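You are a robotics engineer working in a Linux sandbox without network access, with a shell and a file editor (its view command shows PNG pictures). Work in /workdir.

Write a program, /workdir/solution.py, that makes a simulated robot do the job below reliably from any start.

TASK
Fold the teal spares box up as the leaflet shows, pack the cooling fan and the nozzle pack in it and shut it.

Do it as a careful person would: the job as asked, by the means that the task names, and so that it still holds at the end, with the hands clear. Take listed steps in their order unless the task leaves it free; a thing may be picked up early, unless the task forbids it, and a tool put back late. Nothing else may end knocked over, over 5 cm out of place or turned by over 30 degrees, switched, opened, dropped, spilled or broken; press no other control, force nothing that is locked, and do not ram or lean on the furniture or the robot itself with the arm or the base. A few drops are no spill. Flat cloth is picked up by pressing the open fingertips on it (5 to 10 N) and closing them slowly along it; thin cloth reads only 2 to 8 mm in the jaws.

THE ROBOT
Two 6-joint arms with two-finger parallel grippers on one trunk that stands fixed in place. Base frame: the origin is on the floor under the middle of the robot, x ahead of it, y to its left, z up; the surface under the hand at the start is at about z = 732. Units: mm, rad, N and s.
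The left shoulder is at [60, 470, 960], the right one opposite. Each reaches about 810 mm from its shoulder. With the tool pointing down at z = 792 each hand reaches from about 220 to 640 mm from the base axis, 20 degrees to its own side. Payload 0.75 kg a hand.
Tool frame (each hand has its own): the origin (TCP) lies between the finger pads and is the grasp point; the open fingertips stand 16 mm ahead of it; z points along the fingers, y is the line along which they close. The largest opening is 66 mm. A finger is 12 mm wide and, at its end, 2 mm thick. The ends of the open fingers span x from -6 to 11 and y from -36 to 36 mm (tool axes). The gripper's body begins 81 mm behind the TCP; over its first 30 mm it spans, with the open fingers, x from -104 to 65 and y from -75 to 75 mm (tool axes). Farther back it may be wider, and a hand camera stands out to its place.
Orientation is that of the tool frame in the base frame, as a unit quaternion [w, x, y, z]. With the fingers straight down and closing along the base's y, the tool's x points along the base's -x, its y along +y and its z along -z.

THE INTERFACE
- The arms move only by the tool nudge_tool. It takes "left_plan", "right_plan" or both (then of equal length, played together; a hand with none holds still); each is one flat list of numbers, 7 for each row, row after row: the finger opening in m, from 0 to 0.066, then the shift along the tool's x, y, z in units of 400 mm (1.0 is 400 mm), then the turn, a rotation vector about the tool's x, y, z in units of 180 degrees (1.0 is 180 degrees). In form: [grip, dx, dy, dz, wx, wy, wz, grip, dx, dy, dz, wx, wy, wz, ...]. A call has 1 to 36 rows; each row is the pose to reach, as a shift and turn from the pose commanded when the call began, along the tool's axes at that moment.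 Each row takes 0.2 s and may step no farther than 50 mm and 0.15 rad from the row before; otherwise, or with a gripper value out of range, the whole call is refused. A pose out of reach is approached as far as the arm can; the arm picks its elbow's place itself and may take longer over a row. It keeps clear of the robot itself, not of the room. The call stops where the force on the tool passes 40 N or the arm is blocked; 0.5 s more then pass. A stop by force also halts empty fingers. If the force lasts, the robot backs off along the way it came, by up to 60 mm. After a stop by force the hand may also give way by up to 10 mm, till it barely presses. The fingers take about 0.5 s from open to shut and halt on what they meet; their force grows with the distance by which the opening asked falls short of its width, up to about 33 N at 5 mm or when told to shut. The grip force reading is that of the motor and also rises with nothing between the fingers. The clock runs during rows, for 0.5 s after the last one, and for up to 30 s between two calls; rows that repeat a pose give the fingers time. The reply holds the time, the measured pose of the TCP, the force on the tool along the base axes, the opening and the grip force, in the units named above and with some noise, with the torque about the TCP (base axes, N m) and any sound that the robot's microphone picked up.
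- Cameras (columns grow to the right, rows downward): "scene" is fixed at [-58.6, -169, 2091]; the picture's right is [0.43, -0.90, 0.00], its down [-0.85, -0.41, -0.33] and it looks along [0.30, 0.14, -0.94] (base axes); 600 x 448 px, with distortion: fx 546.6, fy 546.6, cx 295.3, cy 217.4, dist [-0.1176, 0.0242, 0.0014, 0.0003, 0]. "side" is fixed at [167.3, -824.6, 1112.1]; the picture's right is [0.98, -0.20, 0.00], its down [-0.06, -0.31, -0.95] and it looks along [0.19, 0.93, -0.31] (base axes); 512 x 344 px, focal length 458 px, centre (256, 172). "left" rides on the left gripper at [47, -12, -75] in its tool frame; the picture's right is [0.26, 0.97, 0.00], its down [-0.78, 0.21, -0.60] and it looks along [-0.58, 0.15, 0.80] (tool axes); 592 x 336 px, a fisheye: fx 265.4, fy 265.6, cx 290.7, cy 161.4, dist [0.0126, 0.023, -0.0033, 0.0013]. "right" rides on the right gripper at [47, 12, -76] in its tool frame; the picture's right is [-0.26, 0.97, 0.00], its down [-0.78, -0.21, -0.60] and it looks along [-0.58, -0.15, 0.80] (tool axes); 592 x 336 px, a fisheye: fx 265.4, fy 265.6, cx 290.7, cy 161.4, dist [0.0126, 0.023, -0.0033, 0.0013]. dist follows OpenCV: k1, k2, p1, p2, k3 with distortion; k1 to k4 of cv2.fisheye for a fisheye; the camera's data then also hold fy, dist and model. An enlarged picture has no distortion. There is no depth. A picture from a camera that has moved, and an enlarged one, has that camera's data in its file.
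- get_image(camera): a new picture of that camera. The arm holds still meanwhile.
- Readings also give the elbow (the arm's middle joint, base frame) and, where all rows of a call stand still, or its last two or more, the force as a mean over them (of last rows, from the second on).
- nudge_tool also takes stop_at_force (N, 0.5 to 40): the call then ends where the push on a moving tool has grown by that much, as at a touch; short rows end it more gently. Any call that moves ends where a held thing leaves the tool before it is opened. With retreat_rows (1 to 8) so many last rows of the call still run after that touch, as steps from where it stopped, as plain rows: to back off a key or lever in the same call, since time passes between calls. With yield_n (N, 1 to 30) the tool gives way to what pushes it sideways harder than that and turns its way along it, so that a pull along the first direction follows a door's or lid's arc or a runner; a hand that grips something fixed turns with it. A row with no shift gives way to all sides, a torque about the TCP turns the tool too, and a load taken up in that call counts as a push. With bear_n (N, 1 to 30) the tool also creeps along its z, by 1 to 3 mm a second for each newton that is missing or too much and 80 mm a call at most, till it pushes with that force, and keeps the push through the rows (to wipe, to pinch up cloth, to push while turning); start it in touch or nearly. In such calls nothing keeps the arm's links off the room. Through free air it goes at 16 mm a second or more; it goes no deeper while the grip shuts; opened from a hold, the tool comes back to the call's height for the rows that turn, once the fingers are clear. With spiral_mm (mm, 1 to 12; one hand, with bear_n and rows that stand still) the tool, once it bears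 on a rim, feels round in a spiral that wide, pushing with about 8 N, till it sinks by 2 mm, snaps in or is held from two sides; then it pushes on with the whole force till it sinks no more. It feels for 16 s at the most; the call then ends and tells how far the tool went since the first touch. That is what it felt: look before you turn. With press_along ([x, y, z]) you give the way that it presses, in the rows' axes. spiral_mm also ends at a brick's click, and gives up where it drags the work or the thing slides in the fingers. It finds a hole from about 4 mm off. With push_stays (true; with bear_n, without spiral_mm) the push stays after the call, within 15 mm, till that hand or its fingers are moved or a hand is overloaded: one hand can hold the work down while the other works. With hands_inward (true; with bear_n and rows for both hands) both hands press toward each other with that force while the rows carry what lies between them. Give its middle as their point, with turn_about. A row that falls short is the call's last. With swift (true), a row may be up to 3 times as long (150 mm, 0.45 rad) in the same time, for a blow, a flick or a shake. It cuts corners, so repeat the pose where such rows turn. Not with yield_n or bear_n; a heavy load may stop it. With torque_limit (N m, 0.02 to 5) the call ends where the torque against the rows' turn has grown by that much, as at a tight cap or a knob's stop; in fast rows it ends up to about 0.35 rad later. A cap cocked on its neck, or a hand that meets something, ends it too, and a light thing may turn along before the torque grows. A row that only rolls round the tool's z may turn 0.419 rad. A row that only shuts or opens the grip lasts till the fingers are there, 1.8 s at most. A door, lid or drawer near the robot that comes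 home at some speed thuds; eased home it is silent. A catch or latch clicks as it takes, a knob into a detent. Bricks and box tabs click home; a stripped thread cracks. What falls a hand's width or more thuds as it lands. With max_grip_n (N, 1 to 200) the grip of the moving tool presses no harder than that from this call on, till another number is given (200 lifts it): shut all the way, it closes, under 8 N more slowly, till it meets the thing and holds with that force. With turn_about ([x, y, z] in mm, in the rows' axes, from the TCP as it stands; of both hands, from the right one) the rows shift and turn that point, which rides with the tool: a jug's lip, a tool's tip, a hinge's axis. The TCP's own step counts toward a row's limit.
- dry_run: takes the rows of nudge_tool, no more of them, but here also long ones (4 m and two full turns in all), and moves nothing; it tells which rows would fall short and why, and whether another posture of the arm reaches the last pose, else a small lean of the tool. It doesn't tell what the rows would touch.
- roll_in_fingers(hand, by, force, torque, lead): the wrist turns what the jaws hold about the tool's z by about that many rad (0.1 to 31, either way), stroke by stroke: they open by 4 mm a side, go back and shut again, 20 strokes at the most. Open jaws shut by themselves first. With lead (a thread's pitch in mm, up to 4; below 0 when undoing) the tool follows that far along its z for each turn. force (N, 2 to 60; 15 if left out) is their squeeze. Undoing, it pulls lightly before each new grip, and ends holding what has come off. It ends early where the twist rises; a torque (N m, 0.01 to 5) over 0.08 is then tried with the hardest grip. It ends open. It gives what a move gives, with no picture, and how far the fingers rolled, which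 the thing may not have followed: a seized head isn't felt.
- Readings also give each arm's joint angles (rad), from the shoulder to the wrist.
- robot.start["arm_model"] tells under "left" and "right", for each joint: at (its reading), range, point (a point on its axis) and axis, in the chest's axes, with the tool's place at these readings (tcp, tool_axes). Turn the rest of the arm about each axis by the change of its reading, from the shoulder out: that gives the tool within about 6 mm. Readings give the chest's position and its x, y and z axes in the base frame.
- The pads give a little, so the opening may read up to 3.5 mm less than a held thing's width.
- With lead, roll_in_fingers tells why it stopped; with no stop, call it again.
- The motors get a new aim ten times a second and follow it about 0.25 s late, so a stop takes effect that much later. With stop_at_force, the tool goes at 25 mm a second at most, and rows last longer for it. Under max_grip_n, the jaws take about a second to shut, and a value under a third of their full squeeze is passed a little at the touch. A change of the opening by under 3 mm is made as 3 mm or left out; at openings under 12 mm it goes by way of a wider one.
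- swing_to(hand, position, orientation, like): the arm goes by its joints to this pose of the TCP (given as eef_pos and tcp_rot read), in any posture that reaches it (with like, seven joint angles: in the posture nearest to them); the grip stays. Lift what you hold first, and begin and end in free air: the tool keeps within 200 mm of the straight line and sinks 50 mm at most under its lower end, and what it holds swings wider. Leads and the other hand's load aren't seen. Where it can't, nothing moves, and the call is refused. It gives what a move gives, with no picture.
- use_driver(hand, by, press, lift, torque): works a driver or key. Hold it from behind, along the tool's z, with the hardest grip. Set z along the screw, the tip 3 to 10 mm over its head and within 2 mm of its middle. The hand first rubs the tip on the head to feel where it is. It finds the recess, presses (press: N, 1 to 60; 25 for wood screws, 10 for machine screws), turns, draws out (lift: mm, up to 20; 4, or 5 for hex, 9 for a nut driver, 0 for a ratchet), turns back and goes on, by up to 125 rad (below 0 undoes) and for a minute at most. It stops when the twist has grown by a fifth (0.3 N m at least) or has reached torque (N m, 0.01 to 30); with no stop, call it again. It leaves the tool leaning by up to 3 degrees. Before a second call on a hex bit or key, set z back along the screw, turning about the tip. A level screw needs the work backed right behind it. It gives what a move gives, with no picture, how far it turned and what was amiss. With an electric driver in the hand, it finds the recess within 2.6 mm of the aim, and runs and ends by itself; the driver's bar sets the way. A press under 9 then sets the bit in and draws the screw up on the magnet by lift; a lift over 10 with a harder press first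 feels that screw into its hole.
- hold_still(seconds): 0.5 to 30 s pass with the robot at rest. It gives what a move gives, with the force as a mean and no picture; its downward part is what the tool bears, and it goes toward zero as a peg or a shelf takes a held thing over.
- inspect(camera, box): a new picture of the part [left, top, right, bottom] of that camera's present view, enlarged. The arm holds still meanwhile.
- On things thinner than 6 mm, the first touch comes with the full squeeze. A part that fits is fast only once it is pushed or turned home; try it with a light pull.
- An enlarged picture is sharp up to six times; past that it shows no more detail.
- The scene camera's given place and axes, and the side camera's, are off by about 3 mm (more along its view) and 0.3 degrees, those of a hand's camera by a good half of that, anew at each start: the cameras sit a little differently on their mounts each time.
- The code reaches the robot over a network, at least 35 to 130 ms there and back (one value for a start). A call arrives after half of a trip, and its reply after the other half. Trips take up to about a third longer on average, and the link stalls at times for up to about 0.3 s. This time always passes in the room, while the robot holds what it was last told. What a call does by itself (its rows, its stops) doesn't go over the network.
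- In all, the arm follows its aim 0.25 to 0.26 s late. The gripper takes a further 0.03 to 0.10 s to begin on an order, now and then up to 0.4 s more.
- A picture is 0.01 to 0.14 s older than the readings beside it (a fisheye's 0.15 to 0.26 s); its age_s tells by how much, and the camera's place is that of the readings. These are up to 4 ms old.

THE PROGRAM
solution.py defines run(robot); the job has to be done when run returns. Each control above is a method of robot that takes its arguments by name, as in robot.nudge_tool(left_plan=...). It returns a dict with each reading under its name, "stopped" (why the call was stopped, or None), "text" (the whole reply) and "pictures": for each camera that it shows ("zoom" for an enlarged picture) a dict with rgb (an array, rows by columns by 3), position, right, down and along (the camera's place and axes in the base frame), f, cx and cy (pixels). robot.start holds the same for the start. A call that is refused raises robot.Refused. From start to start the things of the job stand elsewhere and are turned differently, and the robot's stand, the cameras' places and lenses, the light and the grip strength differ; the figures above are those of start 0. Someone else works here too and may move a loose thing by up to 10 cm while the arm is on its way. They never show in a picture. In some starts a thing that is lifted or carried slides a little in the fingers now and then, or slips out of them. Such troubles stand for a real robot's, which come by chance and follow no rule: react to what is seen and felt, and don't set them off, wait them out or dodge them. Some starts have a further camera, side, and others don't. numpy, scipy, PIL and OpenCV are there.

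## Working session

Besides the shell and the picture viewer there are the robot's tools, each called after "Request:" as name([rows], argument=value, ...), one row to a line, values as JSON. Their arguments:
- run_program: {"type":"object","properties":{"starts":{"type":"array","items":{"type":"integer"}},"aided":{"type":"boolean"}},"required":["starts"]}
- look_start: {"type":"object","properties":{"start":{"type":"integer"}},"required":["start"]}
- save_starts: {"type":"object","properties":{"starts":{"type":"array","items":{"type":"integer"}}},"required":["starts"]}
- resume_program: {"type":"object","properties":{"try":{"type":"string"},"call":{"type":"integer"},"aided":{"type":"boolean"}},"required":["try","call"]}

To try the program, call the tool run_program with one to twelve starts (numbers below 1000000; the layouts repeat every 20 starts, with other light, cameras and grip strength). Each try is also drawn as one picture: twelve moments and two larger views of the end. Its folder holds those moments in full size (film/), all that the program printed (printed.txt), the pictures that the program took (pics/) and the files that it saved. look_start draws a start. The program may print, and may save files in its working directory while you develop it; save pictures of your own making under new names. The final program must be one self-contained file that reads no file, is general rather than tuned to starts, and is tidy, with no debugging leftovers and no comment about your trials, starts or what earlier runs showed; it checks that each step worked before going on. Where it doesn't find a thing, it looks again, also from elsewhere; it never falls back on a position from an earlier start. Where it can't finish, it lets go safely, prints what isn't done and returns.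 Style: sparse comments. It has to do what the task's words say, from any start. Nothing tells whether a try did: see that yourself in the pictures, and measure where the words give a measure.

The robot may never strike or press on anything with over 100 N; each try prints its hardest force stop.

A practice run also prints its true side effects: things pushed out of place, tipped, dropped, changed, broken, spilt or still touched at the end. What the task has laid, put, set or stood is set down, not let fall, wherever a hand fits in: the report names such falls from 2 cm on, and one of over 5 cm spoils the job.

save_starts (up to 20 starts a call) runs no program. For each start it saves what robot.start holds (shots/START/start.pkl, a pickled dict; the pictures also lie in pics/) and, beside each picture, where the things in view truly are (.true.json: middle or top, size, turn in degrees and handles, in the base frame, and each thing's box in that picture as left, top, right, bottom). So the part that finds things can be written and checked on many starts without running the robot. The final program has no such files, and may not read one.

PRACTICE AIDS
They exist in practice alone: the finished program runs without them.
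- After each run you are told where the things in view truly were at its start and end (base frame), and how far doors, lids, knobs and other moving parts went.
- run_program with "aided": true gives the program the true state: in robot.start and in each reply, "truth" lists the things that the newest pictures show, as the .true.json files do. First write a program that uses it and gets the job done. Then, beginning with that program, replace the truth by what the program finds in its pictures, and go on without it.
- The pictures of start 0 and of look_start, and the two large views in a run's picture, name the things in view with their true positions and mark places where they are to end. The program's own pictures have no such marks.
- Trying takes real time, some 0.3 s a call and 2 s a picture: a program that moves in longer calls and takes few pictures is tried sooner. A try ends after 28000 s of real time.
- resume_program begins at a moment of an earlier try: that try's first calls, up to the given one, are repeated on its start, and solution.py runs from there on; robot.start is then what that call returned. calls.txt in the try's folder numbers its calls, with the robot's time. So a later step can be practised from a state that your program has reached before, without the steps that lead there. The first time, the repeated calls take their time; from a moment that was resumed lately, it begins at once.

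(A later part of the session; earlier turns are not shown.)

```bash
cd /workdir; cat fin/p4.py
```

```text
def lid_frame(frame, slope):
    """The frame of the lid, at its crease, with the back wall raised by slope."""
    return frame.sub((0, 71.6, HALF_CARD), Rx(slope)).sub((0, 53, 0))


def on_flap(lid, fold, grip=0, out=16, pull=0):
    """A grip on the flap from beyond its free edge."""
    return lid.sub((0, 133, 0), Rx(fold)).pose((0, out, 0), Rx(90), grip, (0, pull, 0))


def on_far_side(frame, grip=0, z=24, down=0, forward=0):
    return frame.sub((-86.5, 18, HALF_CARD), Ry(2)).pose((0, 0, z), aim(-90, 62), grip, (0, -forward, -down))


class Folder(Bench):
    def expect(self, angles):
        self.box = self.box.bent(angles)

    def fold_side(self, su, attempt):
        """Lift the side's edge by friction, get a finger under it and bend it far past upright."""
        holder, worker = (self.lid_arm, self.front_arm)[::su]
        self.bring(FOR_SIDES + X * (0, 20 * su, -24, 10 * su, -12)[attempt])
        self.press(holder, (20, -20, 3), (100, 90, 110, 120), (52, 47, 58), 18, turn=90 + 90 * su)
        holding, across = holder.goal, -su * self.box.frame.axes[:, 0]

        def finger(p, ramp, force=(0, 0, 0)):
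            crease = self.box.frame.sub(axes=Rz(90 + 90 * su)).sub((-86.5, 10, HALF_CARD))
            return crease.pose(p, Ry(ramp) @ aim(-90, pitch), 66, force, (8.5, -33, 16))

        def lift(angle, push, ahead=0):
            inward, up = Ry(angle)[:, 0], Ry(angle)[:, 2]
            return finger(ahead * X - 53 * inward, angle / 2 - 8,
                          push * inward + np.interp(angle, (0, 5, 20), (-2, 0.5, 2)) * up)

        def arc(angle, push=3):
            inward, up = Ry(angle)[:, 0], Ry(angle)[:, 2]
            depth = (Ry(70)[:, 0] if angle < 70 else inward) * min(9, 3 + angle / 4)
            return finger(-53 * inward - HALF_CARD * up + depth + Y * np.interp(angle, (40, 120), (0, 25)), -15,
                          push * min(angle / 60, 1) * up + np.interp(angle, (20, 50), (5, 0)) * inward)

        def outline(choice):
            nonlocal pitch
            pitch = choice
            return [finger((-60, 0, 50), -8), finger((-60, 0, 0), -15), arc(60), arc(141), arc(70).but(Z * 50)]

        pitch, = worker.choose(outline, (62, 55, 70, 48, 78))
        self.go(worker, finger((-60, 0, 50), -8), speed=180, turn=45)
        for push in np.array([9, 11, 13]) + attempt:
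            self.go(worker, finger((-60, 0, 0), -8), finger((-60, 0, 0), -8, -3 * Z), speed=60)
            self.go(worker, lift(0, 3), speed=20)
            if worker.miss @ across < -4.5:
                self.go(worker, finger((-63, 0, 0), -8), finger((-63, 0, 28), -8))
                raise Failed('the finger was stopped short of the card')
            self.move({worker: [lift(0, push)], holder: [holding.but(force=holding.force - across * push / 2.5)]},
                      speed=20)
            ahead = np.clip(worker.miss @ across - 2, 0, 4)
            self.go(worker, *(lift(angle, push, ahead) for angle in np.linspace(0, 32, 7)), speed=50, hold=0)
            caught = worker.miss @ across < 9
            self.move({worker: [finger((-62, 0, 28), -8)], holder: [holding]}, speed=80)
            self.look()
            if caught:
                break
        self.go(worker, finger((-60, 0, 20), -15), finger((-60, 0, 0), -15), finger((-60, 0, 0), -15, -2 * Z),
                speed=60)
        self.go(worker, arc(6), speed=25)
        self.go(worker, *map(arc, np.linspace(6, 141, 14)), speed=45)
        self.wait(8)
        self.go(worker, *(arc(angle, 0) for angle in np.linspace(141, 68, 6)), speed=70)
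        self.expect({f'{ENDS[su]} side': 82})

    def fold_ear(self, su, sv, attempt):
        """Sweep an ear inward with one finger, then pinch it against its side so that it stays in."""
        holder, worker = (self.front_arm, self.lid_arm)[::sv]
        self.bring(FOR_FRONT, 12)
        self.press(holder, (0, 106, 3), (-90, -80, -100), (60, 52, 68, 76), 14, above=80, turn=90 + 90 * sv)
        corner = self.box.frame.sub(axes=np.diag([-su, -sv, 1])).sub((-86.5, -68.3, 0))

        def path(pitch, steep, lean):
            def outer(u, v, z=9, grip=66):
                return corner.pose((u, v, z), Ry(-7) @ aim(90, pitch), grip, point=(7, grip / 2, 16))

            def inner(u, v, heading, grip, z=11):
                return corner.pose((u, v, z), Ry(lean) @ aim(heading, steep), grip, point=(2.5, -grip / 2, 16))
            gap = 18 - min(attempt, 2)
            return [outer(-22, -42, 75), outer(-22, -42, 25), outer(-8, -43), outer(4, -44), outer(20, -40),
                    outer(33, -28, 9, 52), outer(41, -10, 10, 46), outer(42, 2, 11, 46), outer(38, -30, 11, 46),
                    outer(34, -56, 12, 46), inner(24, -54, 88, 56), inner(27, -36, 88, 56), inner(37, -18, 88, 66),
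                    inner(41, 0, 85, 66), inner(41, 8, 84, 62), inner(39, 20, 84, 50), inner(31, 31, 85, 34),
                    inner(gap - HALF_CARD, 38, 86, gap), inner(30, 31, 85, 34), inner(40, 16, 85, 46),
                    inner(42, -10, 85, 58), inner(42, -12, 85, 62, 80)]

        poses = path(*worker.choose(path, (62, 56, 68, 50, 75, 82), (66, 60, 72, 54, 80), (0, 4, 8)))
        self.go(worker, poses[0], speed=180, turn=45)
        self.go(worker, *poses[1:11], speed=70)
        self.go(worker, *poses[11:15], speed=60)
        self.go(worker, *poses[15:18], speed=40)
        self.wait(7)
        self.go(worker, *poses[18:], speed=60)
        self.expect({f'{ENDS[su]} {WALLS[sv]} ear': 95})

    def hold_far_side(self):
        self.go(self.lid_arm, on_far_side(self.box.frame, 40, 90), speed=180, turn=45)
        self.confirm()
        self.go(self.lid_arm, on_far_side(self.box.frame, 40, 90), on_far_side(self.box.frame, 40), speed=80)
        self.take_card(self.lid_arm)
        self.expect({'far side': 91})

    def raise_front(self, attempt):
        """Tip the box back, slip the fingers under the front wall, and raise and curl it."""
        holder, worker = self.lid_arm, self.front_arm
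        self.bring(FOR_FRONT, 12)
        self.hold_far_side()
        box = self.box.frame
        crease = box.sub((-25, -71.6, HALF_CARD), Rz(90))

        def tips(x, z, force=(0, 0, 0), pitch=42):
            return crease.pose((x, 0, z), aim(0, pitch), 24, force)

        def arc(angle):
            c, s = cs(angle)
            radius = np.interp(angle, (10, 55), (92, 76))
            return tips(-radius * c, radius * s, min(angle / 10, 3) * np.array([s, 0, c]))

        def curl(fold, push):
            pitch, panel = 42 + fold / 10, crease.sub((0, 0, 53), Ry(fold))
            gap = HALF_CARD + 5.5 * abs(cs(fold - pitch)[1])
            return panel.pose((-gap, 0, 16), aim(0, pitch - fold), 24, (push, 0, np.interp(fold, (60, 100), (0, 5))))

        self.go(worker, tips(-135, 70), speed=180, turn=45)
        self.move({holder: [on_far_side(box.about((0, 71.6, 4), Rx(-11 - 2 * attempt)))],
                   worker: [tips(-135, 15)]}, speed=50, turn=15)
        self.go(worker, tips(-97, 15), speed=60)
        self.go(holder, on_far_side(box), on_far_side(box, down=14), speed=40, turn=15)
        self.go(worker, *map(arc, np.linspace(10, 82, 10)), speed=60)
        for fold, push in ((0, 6), (20, 10), (45, 12), (70, 14), (88, 15), (102, 15)):
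            self.move({worker: [curl(fold, push)], holder: [on_far_side(box, down=14, forward=4)]}, speed=15, hold=0)
        self.wait(6)
        self.move({worker: [tips(18, 75, pitch=48), tips(-2, 102), tips(-50, 118)], holder: [on_far_side(box)]},
                  speed=60)
        self.expect({'front wall': 49, 'wall top': 47})

    def press_tabs_home(self, clamp):
        """Press on the inner edge of the wall's top, which is found by feel, till both tabs click."""
        arm, v = self.lid_arm, -65.5
        for _ in range(7):
            self.look()
            axes, slid_off = self.box.frame.axes, False
            touch = self.box.frame.pose((-70, v, 58), aim(-100, 64, -20), 0)
            aside = touch.but(axes @ (0, 45, 40))
            self.go(arm, aside, touch.but(Z * 20), touch.but(Z * 10), turn=40, hold=2)
            arm.trim()
            self.go(arm, touch, speed=25, hold=0)
            with suppress(Failed):
                for force in (7, 14, 20, 26, 31):
                    self.move({arm: [touch.but(force=axes @ (0, -0.2, -1) * force)],
                               self.front_arm: [clamp.but(force=-Z * min(force, 14))]}, hold=4)
                    slid_off = arm.miss[2] < -9
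                    if slid_off or self.rig.clicks >= 2:
                        break
            self.move({arm: [touch.but(axes @ (0, 20 * slid_off, 5)), aside], self.front_arm: [clamp]})
            if self.rig.clicks >= 2:
                return
            v += -2.5 if slid_off else 2

    def lock_front(self, attempt):
        """Draw the inner wall over, pinch it to the front wall, and press it down till its tabs click."""
        holder, worker = self.lid_arm, self.front_arm
        if self.box['wall top'] < 25:
            self.raise_front(attempt)
            self.clear()
        self.bring(FOR_FRONT, 50)
        self.hold_far_side()
        self.box = self.box.moved(FOR_LOCK)
        self.go(holder, on_far_side(self.box.frame, down=2), on_far_side(self.box.frame, down=8), speed=50, turn=15)
        self.look()
        face = self.box.frame.sub((8, -71.6 - HALF_CARD, HALF_CARD), Rz(90))

        def astride(x, z, ramp, grip):
            return face.pose((x, 0, z), Ry(ramp) @ aim(90, 62 - ramp / 3), grip, point=(5, grip / 2, 16))

        narrow = [(-99, 91, -25, 44), (-89, 57, -25, 44), (-34, 57, -25, 44), (-18, 55, -22, 44), (-11, 47, -20, 44)]
        wide = [(-68, 91, -35, 66), (-56, 36, -35, 66), (0, 36, -35, 66)]
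        approach = [astride(*pose) for pose in (wide if self.box['inner wall'] > 25 else narrow)]
        clamp = face.pose((0, -28, 24), aim(90, 54), 0, point=(5, 5, 16))
        self.go(worker, *approach[:2], speed=150, turn=45)
        self.go(worker, *approach[2:], speed=50)
        self.go(worker, astride(0, 38, -16, 42), astride(0, 24, -10, 42), speed=40)
        self.go(worker, astride(0, 14, -4, 35), astride(0, 6, 0, 30), astride(0, 5, 0, 24), speed=18, hold=3)
        self.go(worker, astride(0, 8, 0, 12).but(grip=24), speed=15, hold=2)
        self.go(worker, worker.goal.but(grip=3), hold=5)
        self.go(worker, worker.goal.but(grip=17), hold=3)
        self.go(worker, clamp.but(grip=17), speed=30)
        self.go(worker, clamp, hold=5, max_grip_n=12)
        self.expect({'front wall': 90, 'wall top': 72, 'inner wall': 108, 'near side': 88, 'far side': 88,
                     'near front ear': 90, 'far front ear': 90})
        self.go(holder, holder.goal.but(), holder.goal.but(grip=30), holder.goal.but(Z * 70, 30))
        if 6 < worker.width < 13:
            with suppress(Failed):
                self.press_tabs_home(clamp)
        self.clear(holder)
        self.go(worker, clamp.but(grip=24), hold=3, max_grip_n=200)
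        self.go(worker, astride(0, 24, -10, 42), *(astride(*pose) for pose in wide[::-1]), speed=70)
        self.expect({'wall top': 90, 'inner wall': 90} if self.rig.clicks else {'wall top': 46, 'inner wall': 60})

    def seat_front(self, attempt):
        """Press the wall's top down flat, so that the tabs are right home."""
        self.bring(FOR_LID, 25)
        fixed = {'front wall', 'wall top', 'inner wall', 'near side', 'far side', 'near front ear', 'far front ear'}
        self.expect(dict.fromkeys(fixed, 90))
        self.loose -= fixed
        self.press(self.front_arm, (0, -68, 56), (90,), (88, 82, 76), 26, grip=50, above=40)
        self.wait(2)
        if self.rig.clicks < 2:
            raise Failed('the tabs have not clicked')

    def raise_back(self, attempt):
        """Tip the box by its front wall, take the flap, and pull the lid and the back wall upright."""
        holder, worker = self.front_arm, self.lid_arm
        self.bring(FOR_LID, 12)
        box, rest = self.box.frame, self.box['back wall']

        def clasp(tilt, grip=0, z=14, push=0):
            frame = box.about((0, -73, 1), Rx(tilt)).sub((8, -68.3, 0), Rz(90))
            return frame.pose((0, 0, z), aim(90, 62), grip, (0, 0, -push))

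        def lid(tilt, slope):
            return lid_frame(box.about((0, -73, 1), Rx(tilt)), slope)

        def arc(slope, pull=0):
            return on_flap(lid(0, slope), np.interp(slope, (45, 97), (0, -10)), pull=pull)

        tilt = max(22 - 0.7 * rest, 0)
        self.move({holder: [clasp(0, 40, 90)], worker: [on_flap(lid(tilt, rest - 2), 8, 66, 90).but(Z * 60)]},
                  speed=180, turn=45)
        self.confirm(8)
        self.move({holder: [clasp(0, 40)], worker: [on_flap(lid(tilt, rest - 2), 8, 66, 90)]}, speed=80)
        self.take_card(holder, 5, 14)
        self.go(holder, clasp(tilt), turn=15)
        self.go(worker, on_flap(lid(tilt, rest - 2), 8, 66), speed=80)
        self.go(worker, worker.goal.but(grip=0), hold=4)
        if worker.width < 0.8:
            self.go(worker, on_flap(lid(tilt, rest - 2), 8, 66, 90))
            self.go(holder, clasp(0), turn=15)
            raise Failed('the flap is not in the grip')
        shares, slope = np.linspace(1, 0, 5), max(38, rest)
        self.move({holder: [clasp(tilt * t) for t in shares] + [clasp(0, push=10)],
                   worker: [on_flap(lid(tilt * t, slope + (rest - slope) * t), 8 * t, pull=1) for t in shares]},
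                  speed=60, turn=15)
        self.go(worker, *(arc(angle, 2) for angle in np.linspace(slope, 97, 9)), speed=90)
        self.wait(7)
        self.go(worker, *map(arc, np.linspace(97, 44, 6)), speed=110)
        self.go(worker, worker.goal.but(grip=50), on_flap(lid(0, 44), 0, 56, 90))
        self.expect({'back wall': 42})
        self.loose.add('lid')

    def hold_floor(self):
        self.bring(FOR_LID, 25)
        self.press(self.front_arm, (0, -10, 3), (90, 100, 80, 110), (68, 64, 76), 20, above=90)

    def slope(self):
        """The back wall's angle at which a straight lid would have its end where the real one has."""
        return self.box['back wall'] + 0.7 * self.box['lid']

    def fold_wing(self, su, attempt):
        """Turn a wing up in the grip, then push it over and pinch it to the lid so that it stays upright."""
        worker = self.lid_arm
        self.hold_floor()
        c, s = cs(9)
        R = np.array([[su * c, 0, -s], [-su * s, 0, -c], [0, su, 0]])
        gap, start = 19.5 - min(attempt, 2), self.box[f'{ENDS[su]} wing']

        def crease(lift=0):
            return lid_frame(self.box.frame, self.slope() + lift).sub(axes=np.diag([su, 1, 1])).sub((82, 0, 0))

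        def grip(fold, opening=0, along=90, lift=0):
            return crease(lift).pose(Ry(-fold) @ (27, along, 0), Ry(-fold) @ R, opening)

        def upper(u, height, opening, roll, along=90):
            return crease().pose((u, along, height), Ry(roll) @ R, opening, point=(2.5, su * opening / 2, 16))

        self.go(worker, on_flap(lid_frame(self.box.frame, self.slope()), 0, 56, 90), speed=180, turn=45)
< truncated lines 282-290 >
... 32, 34, 0),
                speed=40)
        self.go(worker, upper(-38, gap - HALF_CARD, gap, 0), speed=20, hold=3)
        self.wait(7)
        self.go(worker, upper(-36, 52, 58, 0), upper(-36, 52, 58, 0, 150), speed=60)
        self.expect({f'{ENDS[su]} wing': 92})

    def fold_flap(self, attempt):
        worker = self.lid_arm
        self.hold_floor()
        start = self.box['flap']

        def grip(fold, opening=0, out=24):
            give = 8 * min((fold - start) / 60, 1)
            return on_flap(lid_frame(self.box.frame, self.slope() - give), fold, opening, out)

        self.go(worker, grip(start, 56, 90), speed=180, turn=45)
        self.go(worker, grip(start, 56), speed=100)
        self.take_card(worker)
        self.go(worker, *map(grip, np.linspace(start, 98, 5)), turn=35)
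        self.wait(7)
        self.go(worker, grip(80), grip(60), grip(60, 30), grip(60, 30, 80), turn=35)
        self.expect({'back wall': 32, 'lid': 0, 'flap': 57})

    def shut(self, attempt):
        """One hand swings the lid over from behind; the other holds the box and then tucks the flap in."""
        holder, worker = self.front_arm, self.lid_arm
        self.bring(FOR_LID, 25)
        self.press(holder, (0, -68, 56), (90,), (45,), 16, grip=50, above=60)

        def upper(x, z, pitch, grip=56, force=(0, 0, 0)):
            crease = self.box.frame.sub((0, 71.6, HALF_CARD), Rz(-90))
            return crease.pose((x, 0, z), aim(0, pitch, 90), grip, force, (2.5, grip / 2 + HALF_CARD, 16))

        def behind(slope, along, gap, grip=56):
            c, s = cs(slope)
            return upper(-along * c - gap * s, along * s - gap * c, 42, grip)

        def over(slope, grip=56, push=0, down=0):
            (c, s), pitch = cs(slope), np.interp(slope, (3, 16, 37, 70), (80, 68, 50, 45))
            return upper(52 * c - HALF_CARD * s, 53 + 52 * s + HALF_CARD * c, pitch, grip, (push, 0, -down))

        def tuck(slope, fold, gap=0, push=0):
            pitch = np.interp(fold - slope, (20, 80), (50, 38))
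            flap = self.box.frame.sub((0, 71.6, 54.5), Rx(180 - slope)).sub((0, 133, 0), Rx(fold))
            gap += HALF_CARD + 5.5 * abs(cs(fold - slope + pitch)[0])
            return Pose(flap.at((0, 23, -gap)), self.box.frame.axes @ aim(90, pitch), 50, flap.axes[:, 2] * push)

        def shift(v, z):
            return self.box.frame.axes @ (0, v, z)

        self.go(worker, upper(-240, 170, 60), upper(-225, 70, 42), speed=150, turn=45)
        if self.box['lid'] < 25:
            self.go(worker, *(behind(slope, 174, 2 + 12 * max(np.tan(np.radians(64 - slope)), 0))
                              for slope in np.linspace(min(24, self.slope() - 8), 66, 6)), speed=80)
            self.go(worker, behind(76, 145, 2), behind(84, 120, 2), behind(91, 103, 1), speed=70)
            self.go(worker, over(78), over(70, 58), over(52, 58), over(37, 58), speed=35)
        else:
            self.go(worker, behind(35, 90, 0, 0), behind(50, 60, 4, 0), behind(70, 54, 3, 0), behind(93, 48, 2, 0),
                    speed=60)
            self.go(worker, upper(-3, 59, 42, 14), upper(10, 68, 45, 24), over(37, 58), speed=35)
        self.go(holder, holder.goal.but(), holder.goal.but(shift(-45, 30)), tuck(37, 56).but(shift(-55, 15)))
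        self.expect({'back wall': 90, 'lid': 48})
        self.look()
        self.go(holder, tuck(37, 56, 14))
        stages = ((36, 60, 0, 0), (32, 76, 3, 2), (27, 93, 5, 4), (22, 105, 6, 5), (16, 106, 6, 6))
        self.move({holder: [tuck(slope, fold, 0, push) for slope, fold, push, _ in stages],
                   worker: [over(slope, 56, push, down) for slope, _, push, down in stages]}, speed=22, hold=2)
        for down in (6, 10, 14):
            self.go(worker, over(13, 56, 3, down), speed=30, hold=2)
            if worker.miss[2] < 3:
                break
        self.go(holder, holder.goal.but(shift(-30, 25)), speed=40)
        for down in (2, 5, 8, 12):
            self.go(worker, over(4, down=down), speed=30, hold=2)
            if worker.miss[2] < 1.5:
                break
        self.wait(7)
        self.expect({'back wall': 88, 'lid': 90, 'flap': 88, 'near back ear': 90, 'far back ear': 90})

    def level_lid(self, attempt):
        """Press with one finger on the wall's top and the other on the lid."""
        self.bring(FOR_LID, 40)
        self.loose.clear()
        self.press(self.front_arm, (0, -55, 56), (180,), (78, 70, 86, 62), 16, grip=24, above=40)
        self.wait(7)
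        self.expect({'back wall': 88, 'lid': 92})


class Job(Folder):
    def __init__(self, robot):
        super().__init__(robot)
        self.things = [Thing('cooling fan', (40, 40, 20), blackness, 0.8, [(0, 4, 0.6), (16, 1.8, 2.2)]),
                       Thing('nozzle pack', (56, 38, 18), yellowness, 0.4)]

    def locate(self, thing):
        views = self.views()
        for _, place, _ in thing.candidates(next(views)):
            if thing.find(self.overview(place[None], 90), place):
                return
        _, place, _, view = max(((*next(thing.candidates(view)), view) for view in views), key=itemgetter(0))
        if not thing.find(view, place):
            raise Failed(f'the {thing.name} was not found')

    def carry(self, thing, target, pitches):
        """Take a thing where it lies and set it down at the target, passing low over any card on the way."""
        arm, card = self.arm_for(thing), self.box.edge_points()[::3]
        passed = cKDTree(np.linspace(thing.place, target, 20)[:, :2]).query(card[:, :2])[0] < 110
        height = card[passed, 2].max(initial=TABLE + 3) - TABLE + 22
        rise = max(95, height - 25)

        def path(quarters, pitch):
            take = Pose(thing.place + Z * 10, aim(thing.heading + 90 * quarters, pitch), 66, point=(2.5, 0, 10))
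            put = Pose(target + Z * 10, aim(0, pitch), 0, point=take.point)
            hover = take.but(take.R[:, 2] * rise / take.R[2, 2] + 35 * unit(take.R[:, 0] * (1, 1, 0)))
            return [arm.in_reach(hover), take, arm.in_reach(take.but(Z * height, 0)), put.but(Z * height), put]

        def room(choice, points):
            hover, take, *_ = path(*choice)
            return min(hand_gap(pose, points) for pose in (hover, *(take.but(Z * up) for up in range(0, 150, 35))))

        def merit(choice):
            quarters, pitch = choice
            ease = arm.ease([arm.goal, *path(*choice)])
            awkward = abs(wrap(thing.heading + 90 * quarters - 30 * arm.sign)) / 60
            return min(ease, room(choice, card) / 2 - 7) - awkward - thing.size[1 - quarters % 2] / 4 + pitch / 20

        def check_grip(*widths):
            if np.abs(np.subtract(widths, arm.width)).min() > 6:
                raise Failed(f'the {thing.name} is not in the grip')

        choice, before = max(product(range(4), pitches), key=merit), thing.heading
        if room(choice, card[card[:, 2] > TABLE + 60]) < 1:
            raise Failed(f'the lid hangs over the {thing.name}')
        self.approach(arm, path(*choice)[0], hold=3)
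        if not thing.find(Shot(self.rig, arm).view(), thing.place):
            raise Failed(f'the {thing.name} was moved')
        period = 90 if thing.size[0] == thing.size[1] else 180
        thing.heading = before + (thing.heading - before + period / 2) % period - period / 2
        _, take, lifted, above, put = path(*choice)
        self.rig.plan({arm: [take, lifted, above, put]})
        self.go(arm, arm.in_reach(take.but(Z * (rise - 15))), take, speed=80, hold=2)
        self.go(arm, take.but(grip=0), hold=4)
        check_grip(*thing.size)
        held = arm.width
        try:
            self.go(arm, lifted, speed=120)
            check_grip(held)
            self.go(arm, above, put.but(Z * 25), speed=140, turn=45)
            check_grip(held)
            self.go(arm, put, put.but(force=-Z * 3), speed=35, hold=2)
            check_grip(held)
        except Failed:
            if arm.width > 10:
                self.go(arm, arm.goal.but(Z * (lifted.p[2] - arm.goal.p[2])), lifted, take.but(grip=0), speed=80)
            raise
        self.go(arm, put.but(grip=min(held + 10, 66)), hold=3)
        self.go(arm, arm.goal.but(Z * 80))
        thing.place = target

    def arm_for(self, thing):
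        return min(self.rig.arms, key=lambda arm: norm(thing.place - arm.shoulder))

    def clearance(self, places):
        """The distance from all that the blank is going to sweep."""
        stops = np.linspace([self.box.place, *STOPS[:-1]], STOPS, 6).reshape(-1, 3)
        swept = np.vstack([self.box.moved(place).edge_points()[::2, :2] for place in stops])
        return cKDTree(swept).query(places[..., :2])[0]

    def set_aside(self, thing):
        """Move a thing to the nearest free spot on the table that the blank will not cover."""
        self.clear()
        places, free, _ = table_top(self.overview(), self.box)
        free |= norm(places - thing.place[:2]) < 45
        room = cv2.distanceTransform(free.astype(np.uint8), cv2.DIST_L2, 5) * 2.5
        outreach = norm(places - self.arm_for(thing).shoulder[:2])
        margins = room - 42, self.clearance(places) - 62, 585 - outreach, places[..., 0] - 290
        merit = np.min(margins, 0).clip(None, 8) - norm(places - thing.place[:2]) / 50
        spot = places[np.unravel_index(merit.argmax(), merit.shape)]
        self.carry(thing, np.array([*spot, TABLE]), (85, 75, 65, 55))

    def make_room(self, thing, attempt):
        self.locate(thing)
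        if self.clearance(thing.place) < 48:
            self.set_aside(thing)
            self.locate(thing)
            if self.clearance(thing.place) < 40:
                raise Failed(f'the {thing.name} is still in the way')

    def pack(self, thing, attempt):
        if attempt in (2, 4):
            if self.arm_for(thing) is self.lid_arm:
                self.bring(FOR_LID + 130 * Y, 25)
            self.locate(thing)
            self.set_aside(thing)
        self.bring(FOR_LID, 25)
        self.locate(thing)
        other, = (each for each in self.things if each is not thing)
        spots = self.box.frame.at([(-22, -8, 3), (38, 15, 3)])[::-1 if self.arm_for(thing) is self.lid_arm else 1]
        spot = max(spots, key=lambda spot: min(norm(spot - other.place), 48))
        self.carry(thing, spot, (85, 76, 68))
        if not self.is_packed(thing):
            raise Failed(f'the {thing.name} is not seen in the middle of the box')

    def is_packed(self, thing):
        self.take_stock()
        box = self.box.frame
        found = thing.find(self.overview(box.origin[None], 110), box.origin, 100)
        return found and np.all(np.abs(box.local(thing.place)[:2]) < (56, 38))

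    def check_contents(self, attempt):
        for thing in self.things:
            if not self.is_packed(thing):
                self.pack(thing, attempt)

    def cover(self, attempt):
        """Shut the lid; if the contents still show after that, find the shape in which the box stands open."""
        try:
            self.shut(attempt)
        finally:
            self.clear()
            middle = self.box.frame.origin
            view = self.overview(middle[None], 110)
            if any(thing.find(view, middle, 100, 0.3) for thing in self.things):
                shapes = [self.box.bent({'back wall': wall, 'lid': lid, 'flap': 57})
                          for wall, lid in product(range(30, 71, 10), range(0, 61, 10))]
                self.box = search(self.overview(), shapes, 40, (0,))

    def steps(self):
        """Each step's name, what does it, and the range that each crease must then be in."""
        steps = [(f'make room for the blank beside the {thing.name}', partial(self.make_room, thing), {})
                 for thing in self.things]
        steps += [(f'fold up the {ENDS[su]} side', partial(self.fold_side, su), {f'{ENDS[su]} side': (72, 100)})
                  for su in (-1, 1)]
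        steps += [(f'fold in the {ENDS[su]} {WALLS[sv]} ear', partial(self.fold_ear, su, sv),
                   {f'{ENDS[su]} {WALLS[sv]} ear': (84, 112)}) for sv in (-1, 1) for su in (-1, 1)]
        steps += [('raise the front wall', self.raise_front, {'front wall': (30, 95)}),
                  ('lock the inner wall', self.lock_front, {'front wall': (83, 97)}),
                  ('press the tabs home', self.seat_front, {}),
                  ('raise the back wall', self.raise_back, {'back wall': (28, 70)})]
        steps += [(f'fold the {ENDS[su]} wing', partial(self.fold_wing, su), {f'{ENDS[su]} wing': (86, 112)})
                  for su in (1, -1)]
        steps += [('fold the flap', self.fold_flap, {'back wall': (15, 70), 'flap': (42, 85)})]
        steps += [(f'pack the {thing.name}', partial(self.pack, thing), {}) for thing in self.things]
        return steps + [('check the contents', self.check_contents, {}),
                        ('shut the lid', self.cover, {'back wall': (80, 100), 'lid': (76, 115)}),
                        ('press the lid level', self.level_lid, {'back wall': (82, 100), 'lid': (84, 115)})]

    def carry_out(self, name, action, ranges):
        for attempt in range(5):
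            troubles = []
            try:
                action(attempt)
            except Failed as failure:
                troubles.append(str(failure))
            self.take_stock(*ranges)
            wrong = [f'the {crease} is at {self.box[crease]:.0f} degrees' for crease, (low, high) in ranges.items()
                     if not low - attempt <= self.box[crease] <= high + attempt]
            if not (wrong if ranges else troubles):
                return
            print(f'Could not {name}: {", ".join(troubles + wrong)}.')
        raise GaveUp(f'could not {name}')

    def prepare(self):
        """Find the box, calibrate on it, and map the ground within reach on which the things may lie."""
        self.find_blank()
        self.calibrate()
        places, top, hidden = table_top(self.overview(), self.box)
        blank = cKDTree(self.box.edge_points()[:, :2]).query(places)[0] < 25
        disc = cv2.getStructuringElement(cv2.MORPH_ELLIPSE, (45, 45))
        ground = cv2.morphologyEx((top | blank | hidden).astype(np.uint8), cv2.MORPH_CLOSE, disc) > 0
        outreach = np.min([norm(places - arm.shoulder[:2]) for arm in self.rig.arms], 0)
        for thing in self.things:
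            thing.ground = cKDTree(places[ground & (outreach < 690)])

    def do(self):
        left = self.steps()
        try:
            self.prepare()
            while left:
                self.carry_out(*left[0])
                left.pop(0)
            print('The box is folded, packed and shut.')
        except (Failed, GaveUp) as trouble:
            print(f'Stopped: {trouble}. Not done: {", ".join(name for name, _, _ in left)}.')
            for arm in self.rig.arms:
                with suppress(Failed):
                    self.clear(arm)


def run(robot):
    Job(robot).do()
```

```bash
cd /workdir; cat fin/p1.py
```

```text
"""Fold the teal spares box, pack the cooling fan and the nozzle pack in it, and shut it.

Lengths are in mm, forces in N, angles in degrees. The box's frame has u across the box, v toward
its lid and z up; it is mirrored where the lid lies to the left, and the arms then swap parts.
"""
import re
from contextlib import suppress
from functools import partial
from itertools import product
from operator import itemgetter

import cv2
import numpy as np
from scipy.optimize import least_squares
from scipy.spatial import cKDTree
from scipy.spatial.transform import Rotation

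TABLE = 732.0
EYE = np.eye(3)
X, Y, Z = EYE


class Failed(Exception):
    """A move did not come off; its step may be tried again."""


class GaveUp(Exception):
    """The job cannot go on."""


# Geometry

def cs(angle):
    return np.cos(np.radians(angle)), np.sin(np.radians(angle))


def Rx(angle):
    c, s = cs(angle)
    return np.array([[1, 0, 0], [0, c, -s], [0, s, c]])


def Ry(angle):
    c, s = cs(angle)
    return np.array([[c, 0, s], [0, 1, 0], [-s, 0, c]])


def Rz(angle):
    c, s = cs(angle)
    return np.array([[c, -s, 0], [s, c, 0], [0, 0, 1]])


def rot(vector):
    return Rotation.from_rotvec(np.radians(vector)).as_matrix()


def rotvec(R):
    return np.degrees(Rotation.from_matrix(R).as_rotvec())


def atan2(y, x):
    return np.degrees(np.arctan2(y, x))


def acos(x):
    return np.degrees(np.arccos(np.clip(x, -1, 1)))


def wrap(angle):
    return (angle + 180) % 360 - 180


def norm(vectors):
    return np.linalg.norm(vectors, axis=-1)


def unit(vectors):
    return vectors / (norm(vectors)[..., None] + 1e-9)


def block(xs, ys, zs):
    return np.array(list(product(xs, ys, zs)), float)


def aim(heading, pitch, roll=0):
    """Tool axes with the fingers pointing toward heading and down by pitch."""
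    return Rz(heading) @ Ry(pitch) @ Rx(roll) @ Ry(90)


TIP = (2.5, 0, 16)
HEEL = (8.5, 0, 16)


class Pose:
    """The tool's own point at p, its axes R, its opening, and the force it is to exert."""

    def __init__(self, p, R, grip, force=(0, 0, 0), point=TIP):
        flip = np.array([1, np.sign(np.linalg.det(R)), 1])
        self.p, self.force = np.array(p, float), np.array(force, float)
        self.R, self.grip, self.point = R * flip, grip, flip * point
        self.tcp = self.p - self.R @ self.point

    def but(self, shift=(0, 0, 0), grip=None, force=(0, 0, 0)):
        return Pose(self.p + shift, self.R, self.grip if grip is None else grip, force, self.point)

    def toward(self, other, share):
        def mix(a, b):
            return a + (b - a) * share
        return Pose(mix(self.p, other.p), self.R @ rot(rotvec(self.R.T @ other.R) * share),
                    mix(self.grip, other.grip), mix(self.force, other.force), mix(self.point, other.point))


class Frame:
    def __init__(self, origin, axes):
        self.origin, self.axes = np.array(origin, float), axes

    def at(self, points):
        return self.origin + np.asarray(points) @ self.axes.T

    def local(self, points):
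        return (points - self.origin) @ self.axes

    def sub(self, origin=(0, 0, 0), axes=EYE):
        return Frame(self.at(origin), self.axes @ axes)

    def about(self, centre, axes):
        return self.sub(centre, axes).sub(-np.array(centre))

    def pose(self, p, R, grip, force=(0, 0, 0), point=TIP):
        return Pose(self.at(p), self.axes @ R, grip, self.axes @ force, point)


# The arms

UPPER, UPPER_BEND, FOREARM, WRIST = 305.85, 11.227, 300.0, 199.7
LIMITS = np.array([[-175, -104, 2, -175, -105, -175], [175, 70, 178, 175, 126, 175]])
FRICTION = np.array([0.13, 1.2, 0.36, 0.1, 0.12, 0.2])
STIFFNESS = np.array([2970, 7330, 4010, 436, 908, 175])  # N mm per degree
PLATE_FRONT, PLATE_TOP = 178, 833
HAND_PARTS = [block((-25, 25), (-75, 75), (-81, -104)),
              block((20, 65), (-25, 25), (-74, -105)),
              block((-108, -25), (-24, 24), (-98, -140)),
              block((-32, 32), (-32, 32), (-104, -225))]


def fingers(opening):
    inner = opening / 2
    finger = np.r_[block((-3, 8), (inner, inner + 3), (16,)), block((-24, 26), (inner, inner + 26), (-45, -81))]
    return [finger, finger * (1, -1, 1)]


def hand_gap(pose, points):
    """The least distance from the hand to any of the points."""
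    local, half = Frame(pose.tcp, pose.R).local(points), pose.grip / 2
    parts = HAND_PARTS + [block((-12, 14), (-half - 13, half + 13), (16, -15)),
                          block((-24, 26), (-half - 26, half + 26), (-15, -81))]
    return min(norm(local - local.clip(part.min(0), part.max(0))).min(initial=np.inf) for part in parts)


class Arm:
    def __init__(self, name, reply):
        self.name = name
        self.sign = -1 if name == 'left' else 1
        self.shoulder = np.array([60.0, -470 * self.sign, 960])
        self.offsets, self.mount, self.heading, self.lift = np.zeros((4, 6))
        self.read(reply)
        self.order = self.read_p, self.read_R
        self.settle(66)

    def read(self, reply):
        if self.name + '_eef_pos' in reply:
            self.read_q = np.degrees(reply[self.name + '_joint angles'])[[0, 1, 3, 4, 5, 6]]
            self.read_p = np.array(reply[self.name + '_eef_pos'])
            self.read_R = Rotation.from_quat(np.roll(reply[self.name + '_tcp_rot'], -1)).as_matrix()
            self.width = reply[self.name + '_width']

    @property
    def q(self):
        return self.read_q + self.offsets

    @property
    def tip(self):
        return Frame(*self.tool(self.q)).at(TIP)

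    @property
    def miss(self):
        return Frame(*self.tool(self.q)).at(self.goal.point) - self.goal.p

    def trim(self):
        """Allow from now on for what the last move, through free air, fell short by."""
        self.lift = self.lift + self.goal_q - self.q

    def settle(self, grip):
        """Take the measured pose as the one that the next move starts from."""
        self.goal_q, self.goal = self.q, Pose(self.tip, self.tool(self.q)[1], grip)

    def links(self, q):
        base = Rz(self.sign * q[0])
        elbow = self.shoulder + base @ Ry(q[1] + UPPER_BEND) @ Z * UPPER
        forearm = base @ Ry(q[1] + q[2] - 90)
        wrist = elbow + forearm[:, 0] * FOREARM
        R = forearm @ Rx(self.sign * q[3]) @ Ry(q[4]) @ Rx(self.sign * q[5]) @ Ry(90)
        return base, elbow, forearm, wrist, R

    def tool(self, q):
        *_, wrist, R = self.links(q)
        return wrist + R[:, 2] * WRIST, R

    def spare_reach(self, pose):
        return UPPER + FOREARM - norm(pose.tcp - pose.R[:, 2] * WRIST - self.shoulder)

    def in_reach(self, pose):
        """The pose, drawn toward the shoulder if it lies beyond full stretch."""
        return pose.but(unit(self.shoulder - pose.tcp + pose.R[:, 2] * WRIST) * max(3 - self.spare_reach(pose), 0))

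    def solve(self, pose):
        w = pose.tcp - pose.R[:, 2] * WRIST - self.shoulder
        span, heading = norm(w), atan2(w[1], w[0])
        q1 = acos(w[2] / span) - acos((UPPER**2 + span**2 - FOREARM**2) / (2 * UPPER * span)) - UPPER_BEND
        q2 = 180 - acos((UPPER**2 + FOREARM**2 - span**2) / (2 * UPPER * FOREARM)) + UPPER_BEND
        M = (Rz(heading) @ Ry(q1 + q2 - 90)).T @ pose.R @ Ry(-90)
        return np.array([self.sign * heading, q1, q2, self.sign * atan2(M[1, 0], -M[2, 0]),
                         acos(M[0, 0]), self.sign * atan2(M[0, 1], M[0, 2])])

    def joint_room(self, q):
        return min((q - self.offsets - LIMITS[0]).min(), (LIMITS[1] - q + self.offsets).min())

    def sag(self, q):
        """How far the joints sink under the arm's own weight."""
        base, elbow, _, wrist, R = self.links(q)
        mass = np.array([0.8, 1.1, 1.1])
        out = np.array([self.shoulder + (elbow - self.shoulder) * 0.68, elbow + (wrist - elbow) * 0.55,
                        wrist + R[:, 2] * 80]) @ base[:, 0]
        return np.array([0, 1.324e-3 * mass @ (out - self.shoulder @ base[:, 0]),
                         0.687e-3 * mass[1:] @ (out[1:] - elbow @ base[:, 0]), 0, 0, 0])

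    def give(self, q, pose):
        """How far the joints must be asked beyond q to exert the pose's force."""
        base, elbow, forearm, wrist, R = self.links(q)
        axes = [self.sign * Z, base[:, 1], base[:, 1], self.sign * forearm[:, 0],
                (forearm @ Rx(self.sign * q[3]))[:, 1], self.sign * R[:, 2]]
        levers = pose.p - np.array([self.shoulder, self.shoulder, elbow, wrist, wrist, wrist])
        return np.cross(axes, levers) @ pose.force / STIFFNESS

    def ease(self, path):
        """How far a path keeps from full stretch, a straight wrist, the joints' ends and the robot's plate."""
        poses = path[:1] + [a.toward(b, share) for a, b in zip(path, path[1:])
                            for share in ((0.25, 0.5, 0.75, 1) if np.abs(a.R - b.R).max() > 0.2 else (1,))]
        angles = [self.solve(pose) for pose in poses]
        least = -50 if np.any(np.abs(np.diff(angles, axis=0)) > 180) else 5
        for pose, q in zip(poses, angles):
            hand = Frame(pose.tcp, pose.R).at(np.vstack(HAND_PARTS))
            plate = np.maximum(hand[:, 0] - PLATE_FRONT, hand[:, 2] - PLATE_TOP).min()
            least = min(least, self.spare_reach(pose) / 2 - 6, q[4] - 14, self.joint_room(q) - 4, plate / 2 - 9)
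        return least

    def choose(self, path, *options):
        """The easiest of the paths that the options give; each option's first value is preferred."""
        def merit(choice):
            return self.ease(path(*choice)) - 0.04 * sum(abs(c - o[0]) for c, o in zip(choice, options))
        return max(product(*options), key=merit)

    def solids(self):
        base, elbow, forearm, wrist, R = self.links(self.q)
        upper = Frame(self.shoulder, base @ Ry(self.q[1] + UPPER_BEND))
        return [Frame(*self.tool(self.q)).at(part) for part in fingers(self.width) + HAND_PARTS] + [
            Frame(elbow, forearm).at(block((-30, FOREARM + 25), (-36, 36), (-30, 30))),
            upper.at(block((-60, 40), (-45, 45), (-40, UPPER + 30)))]


class Rig:
    """Plays paths of poses, allowing for the joints' offsets, sag, friction and give."""

    def __init__(self, robot):
        self.robot = robot
        self.arms = [Arm(name, robot.start) for name in ('left', 'right')]
        self.clicks = 0

    def call(self, control, **arguments):
        try:
            reply = getattr(self.robot, control)(**arguments)
        except self.robot.Refused as refusal:
            raise Failed(f'{control} was refused: {refusal}') from None
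        for arm in self.arms:
            arm.read(reply)
        self.clicks += ' '.join(re.findall(r'heard:.*', reply['text'])).count('click')
        return reply

    def wait(self, seconds):
        self.call('hold_still', seconds=seconds)

    def swing(self, arm, pose):
        q = arm.solve(pose) - arm.offsets
        p, R = arm.tool(q)
        self.call('swing_to', hand=arm.name, position=p.tolist(), like=np.radians(np.insert(q, 2, 0)).tolist(),
                  orientation=np.roll(Rotation.from_matrix(R).as_quat(), 1).tolist())
        arm.settle(arm.goal.grip)
        arm.order, arm.lift = (p, R), np.zeros(6)

    @staticmethod
    def sample(paths, speed, turn, hold):
        """Each arm's poses, one for every row."""
        count = max(map(len, paths.values()))
        paths = {arm: [arm.goal, *path] + [path[-1]] * (count - len(path)) for arm, path in paths.items()}
        times = [max(max(norm(b.tcp - a.tcp + (b.R - a.R) @ TIP) / speed, norm(rotvec(a.R.T @ b.R)) / turn,
                         abs(b.grip - a.grip) / 100, norm(b.force - a.force) / 25, 1e-3)
                     for a, b in (path[k:k + 2] for path in paths.values())) for k in range(count)]
        ends = np.r_[0, np.cumsum(times)]
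        rows = int(np.ceil(ends[-1] / 0.2))
        places = np.interp(np.arange(1, rows + hold + 1) / rows * ends[-1], ends, range(count + 1))
        legs = np.minimum(places.astype(int), count - 1)
        return {arm: [path[k].toward(path[k + 1], place - k) for k, place in zip(legs, places)]
                for arm, path in paths.items()}

    @staticmethod
    def trace(arm, poses):
        """For each pose: itself, its joint angles, the joints' way of travel and the angles to ask for."""
        heading, last, steps = arm.heading, arm.q + arm.give(arm.goal_q, arm.goal), []
        for pose in poses:
            q = arm.solve(pose)
            if arm.spare_reach(pose) < 0.5 or arm.joint_room(q) < 1:
                raise Failed(f'the {arm.name} hand cannot reach {pose.p.round()}')
            wanted = q + arm.give(q, pose)
            moving = np.abs(wanted - last) > 0.07
            heading, last = np.where(moving, np.sign(wanted - last), heading), np.where(moving, wanted, last)
            steps.append((pose, q, heading, wanted - arm.offsets - arm.sag(q) + FRICTION * heading))
        return steps

    @staticmethod
    def rows(traces, first):
        """As many rows as one call takes, from a step on, and the step that each row belongs to."""
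        rows, last, owners = {arm: [] for arm in traces}, {arm: arm.order for arm in traces}, []
        for k in range(first, min(map(len, traces.values()))):
            ends = {arm: arm.tool(steps[k][3] + arm.lift) for arm, steps in traces.items()}
            moves = {arm: (p - last[arm][0], rotvec(last[arm][1].T @ R)) for arm, (p, R) in ends.items()}
            parts = 1 + int(max(max(norm(shift) / 48, norm(turn) / 8.3) for shift, turn in moves.values()))
            if owners and len(owners) + parts > 36:
                break
            for (arm, (shift, turn)), share in product(moves.items(), np.arange(1, parts + 1) / parts):
                (p, R), origin = last[arm], Frame(*arm.order)
                rows[arm] += [np.clip(traces[arm][k][0].grip, 0, 66) / 1000, *origin.local(p + shift * share) / 400,
                              *rotvec(origin.axes.T @ R @ rot(turn * share)) / 180]
            last, owners = ends, owners + [k] * parts
        return rows, last, owners

    def plan(self, paths, speed=100, turn=30, hold=1):
        return {arm: self.trace(arm, poses) for arm, poses in self.sample(paths, speed, turn, hold).items()}

    def move(self, paths, speed=100, turn=30, hold=1, **options):
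        traces = self.plan(paths, speed, turn, hold)
        count, done = min(map(len, traces.values())), 0
        for _ in range(count + 3):
            rows, orders, owners = self.rows(traces, done)
            plans = {arm.name + '_plan': [float(x) for x in row] for arm, row in rows.items()}
            reply = self.call('nudge_tool', **plans, **options)
            for arm, steps in traces.items():
                arm.order, (arm.goal, arm.goal_q, arm.heading, _) = orders[arm], steps[owners[-1]]
            done, stop = owners[-1] + 1, reply['stopped']
            if stop:
                # After a stop the motors hold the measured pose and bear the arms' weight by themselves.
                for arm in self.arms:
                    arm.order, arm.lift = (arm.read_p, arm.read_R), arm.sag(arm.q)
                row = re.search(r'row (\d+).*left the tool', stop)
                if not row:
                    self.abort(stop)
                done = min(owners[min(int(row[1]), len(owners)) - 1] + 1, count - 1)
                for arm in self.arms:
                    traces.setdefault(arm, self.trace(arm, [arm.goal]) * count)
            elif 'out of reach' in reply['text']:
                for arm in traces:
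                    if f'{arm.name} hand out of reach' in reply['text']:
                        arm.order = arm.tool(arm.read_q - arm.sag(arm.q) + arm.lift)
                self.abort('a pose was out of reach')
            if done == count:
                return
        self.abort('a move kept stopping')

    def abort(self, why):
        for arm in self.arms:
            arm.settle(arm.goal.grip)
        raise Failed(why)

    def go(self, arm, *path, **options):
        self.move({arm: path}, **options)
```

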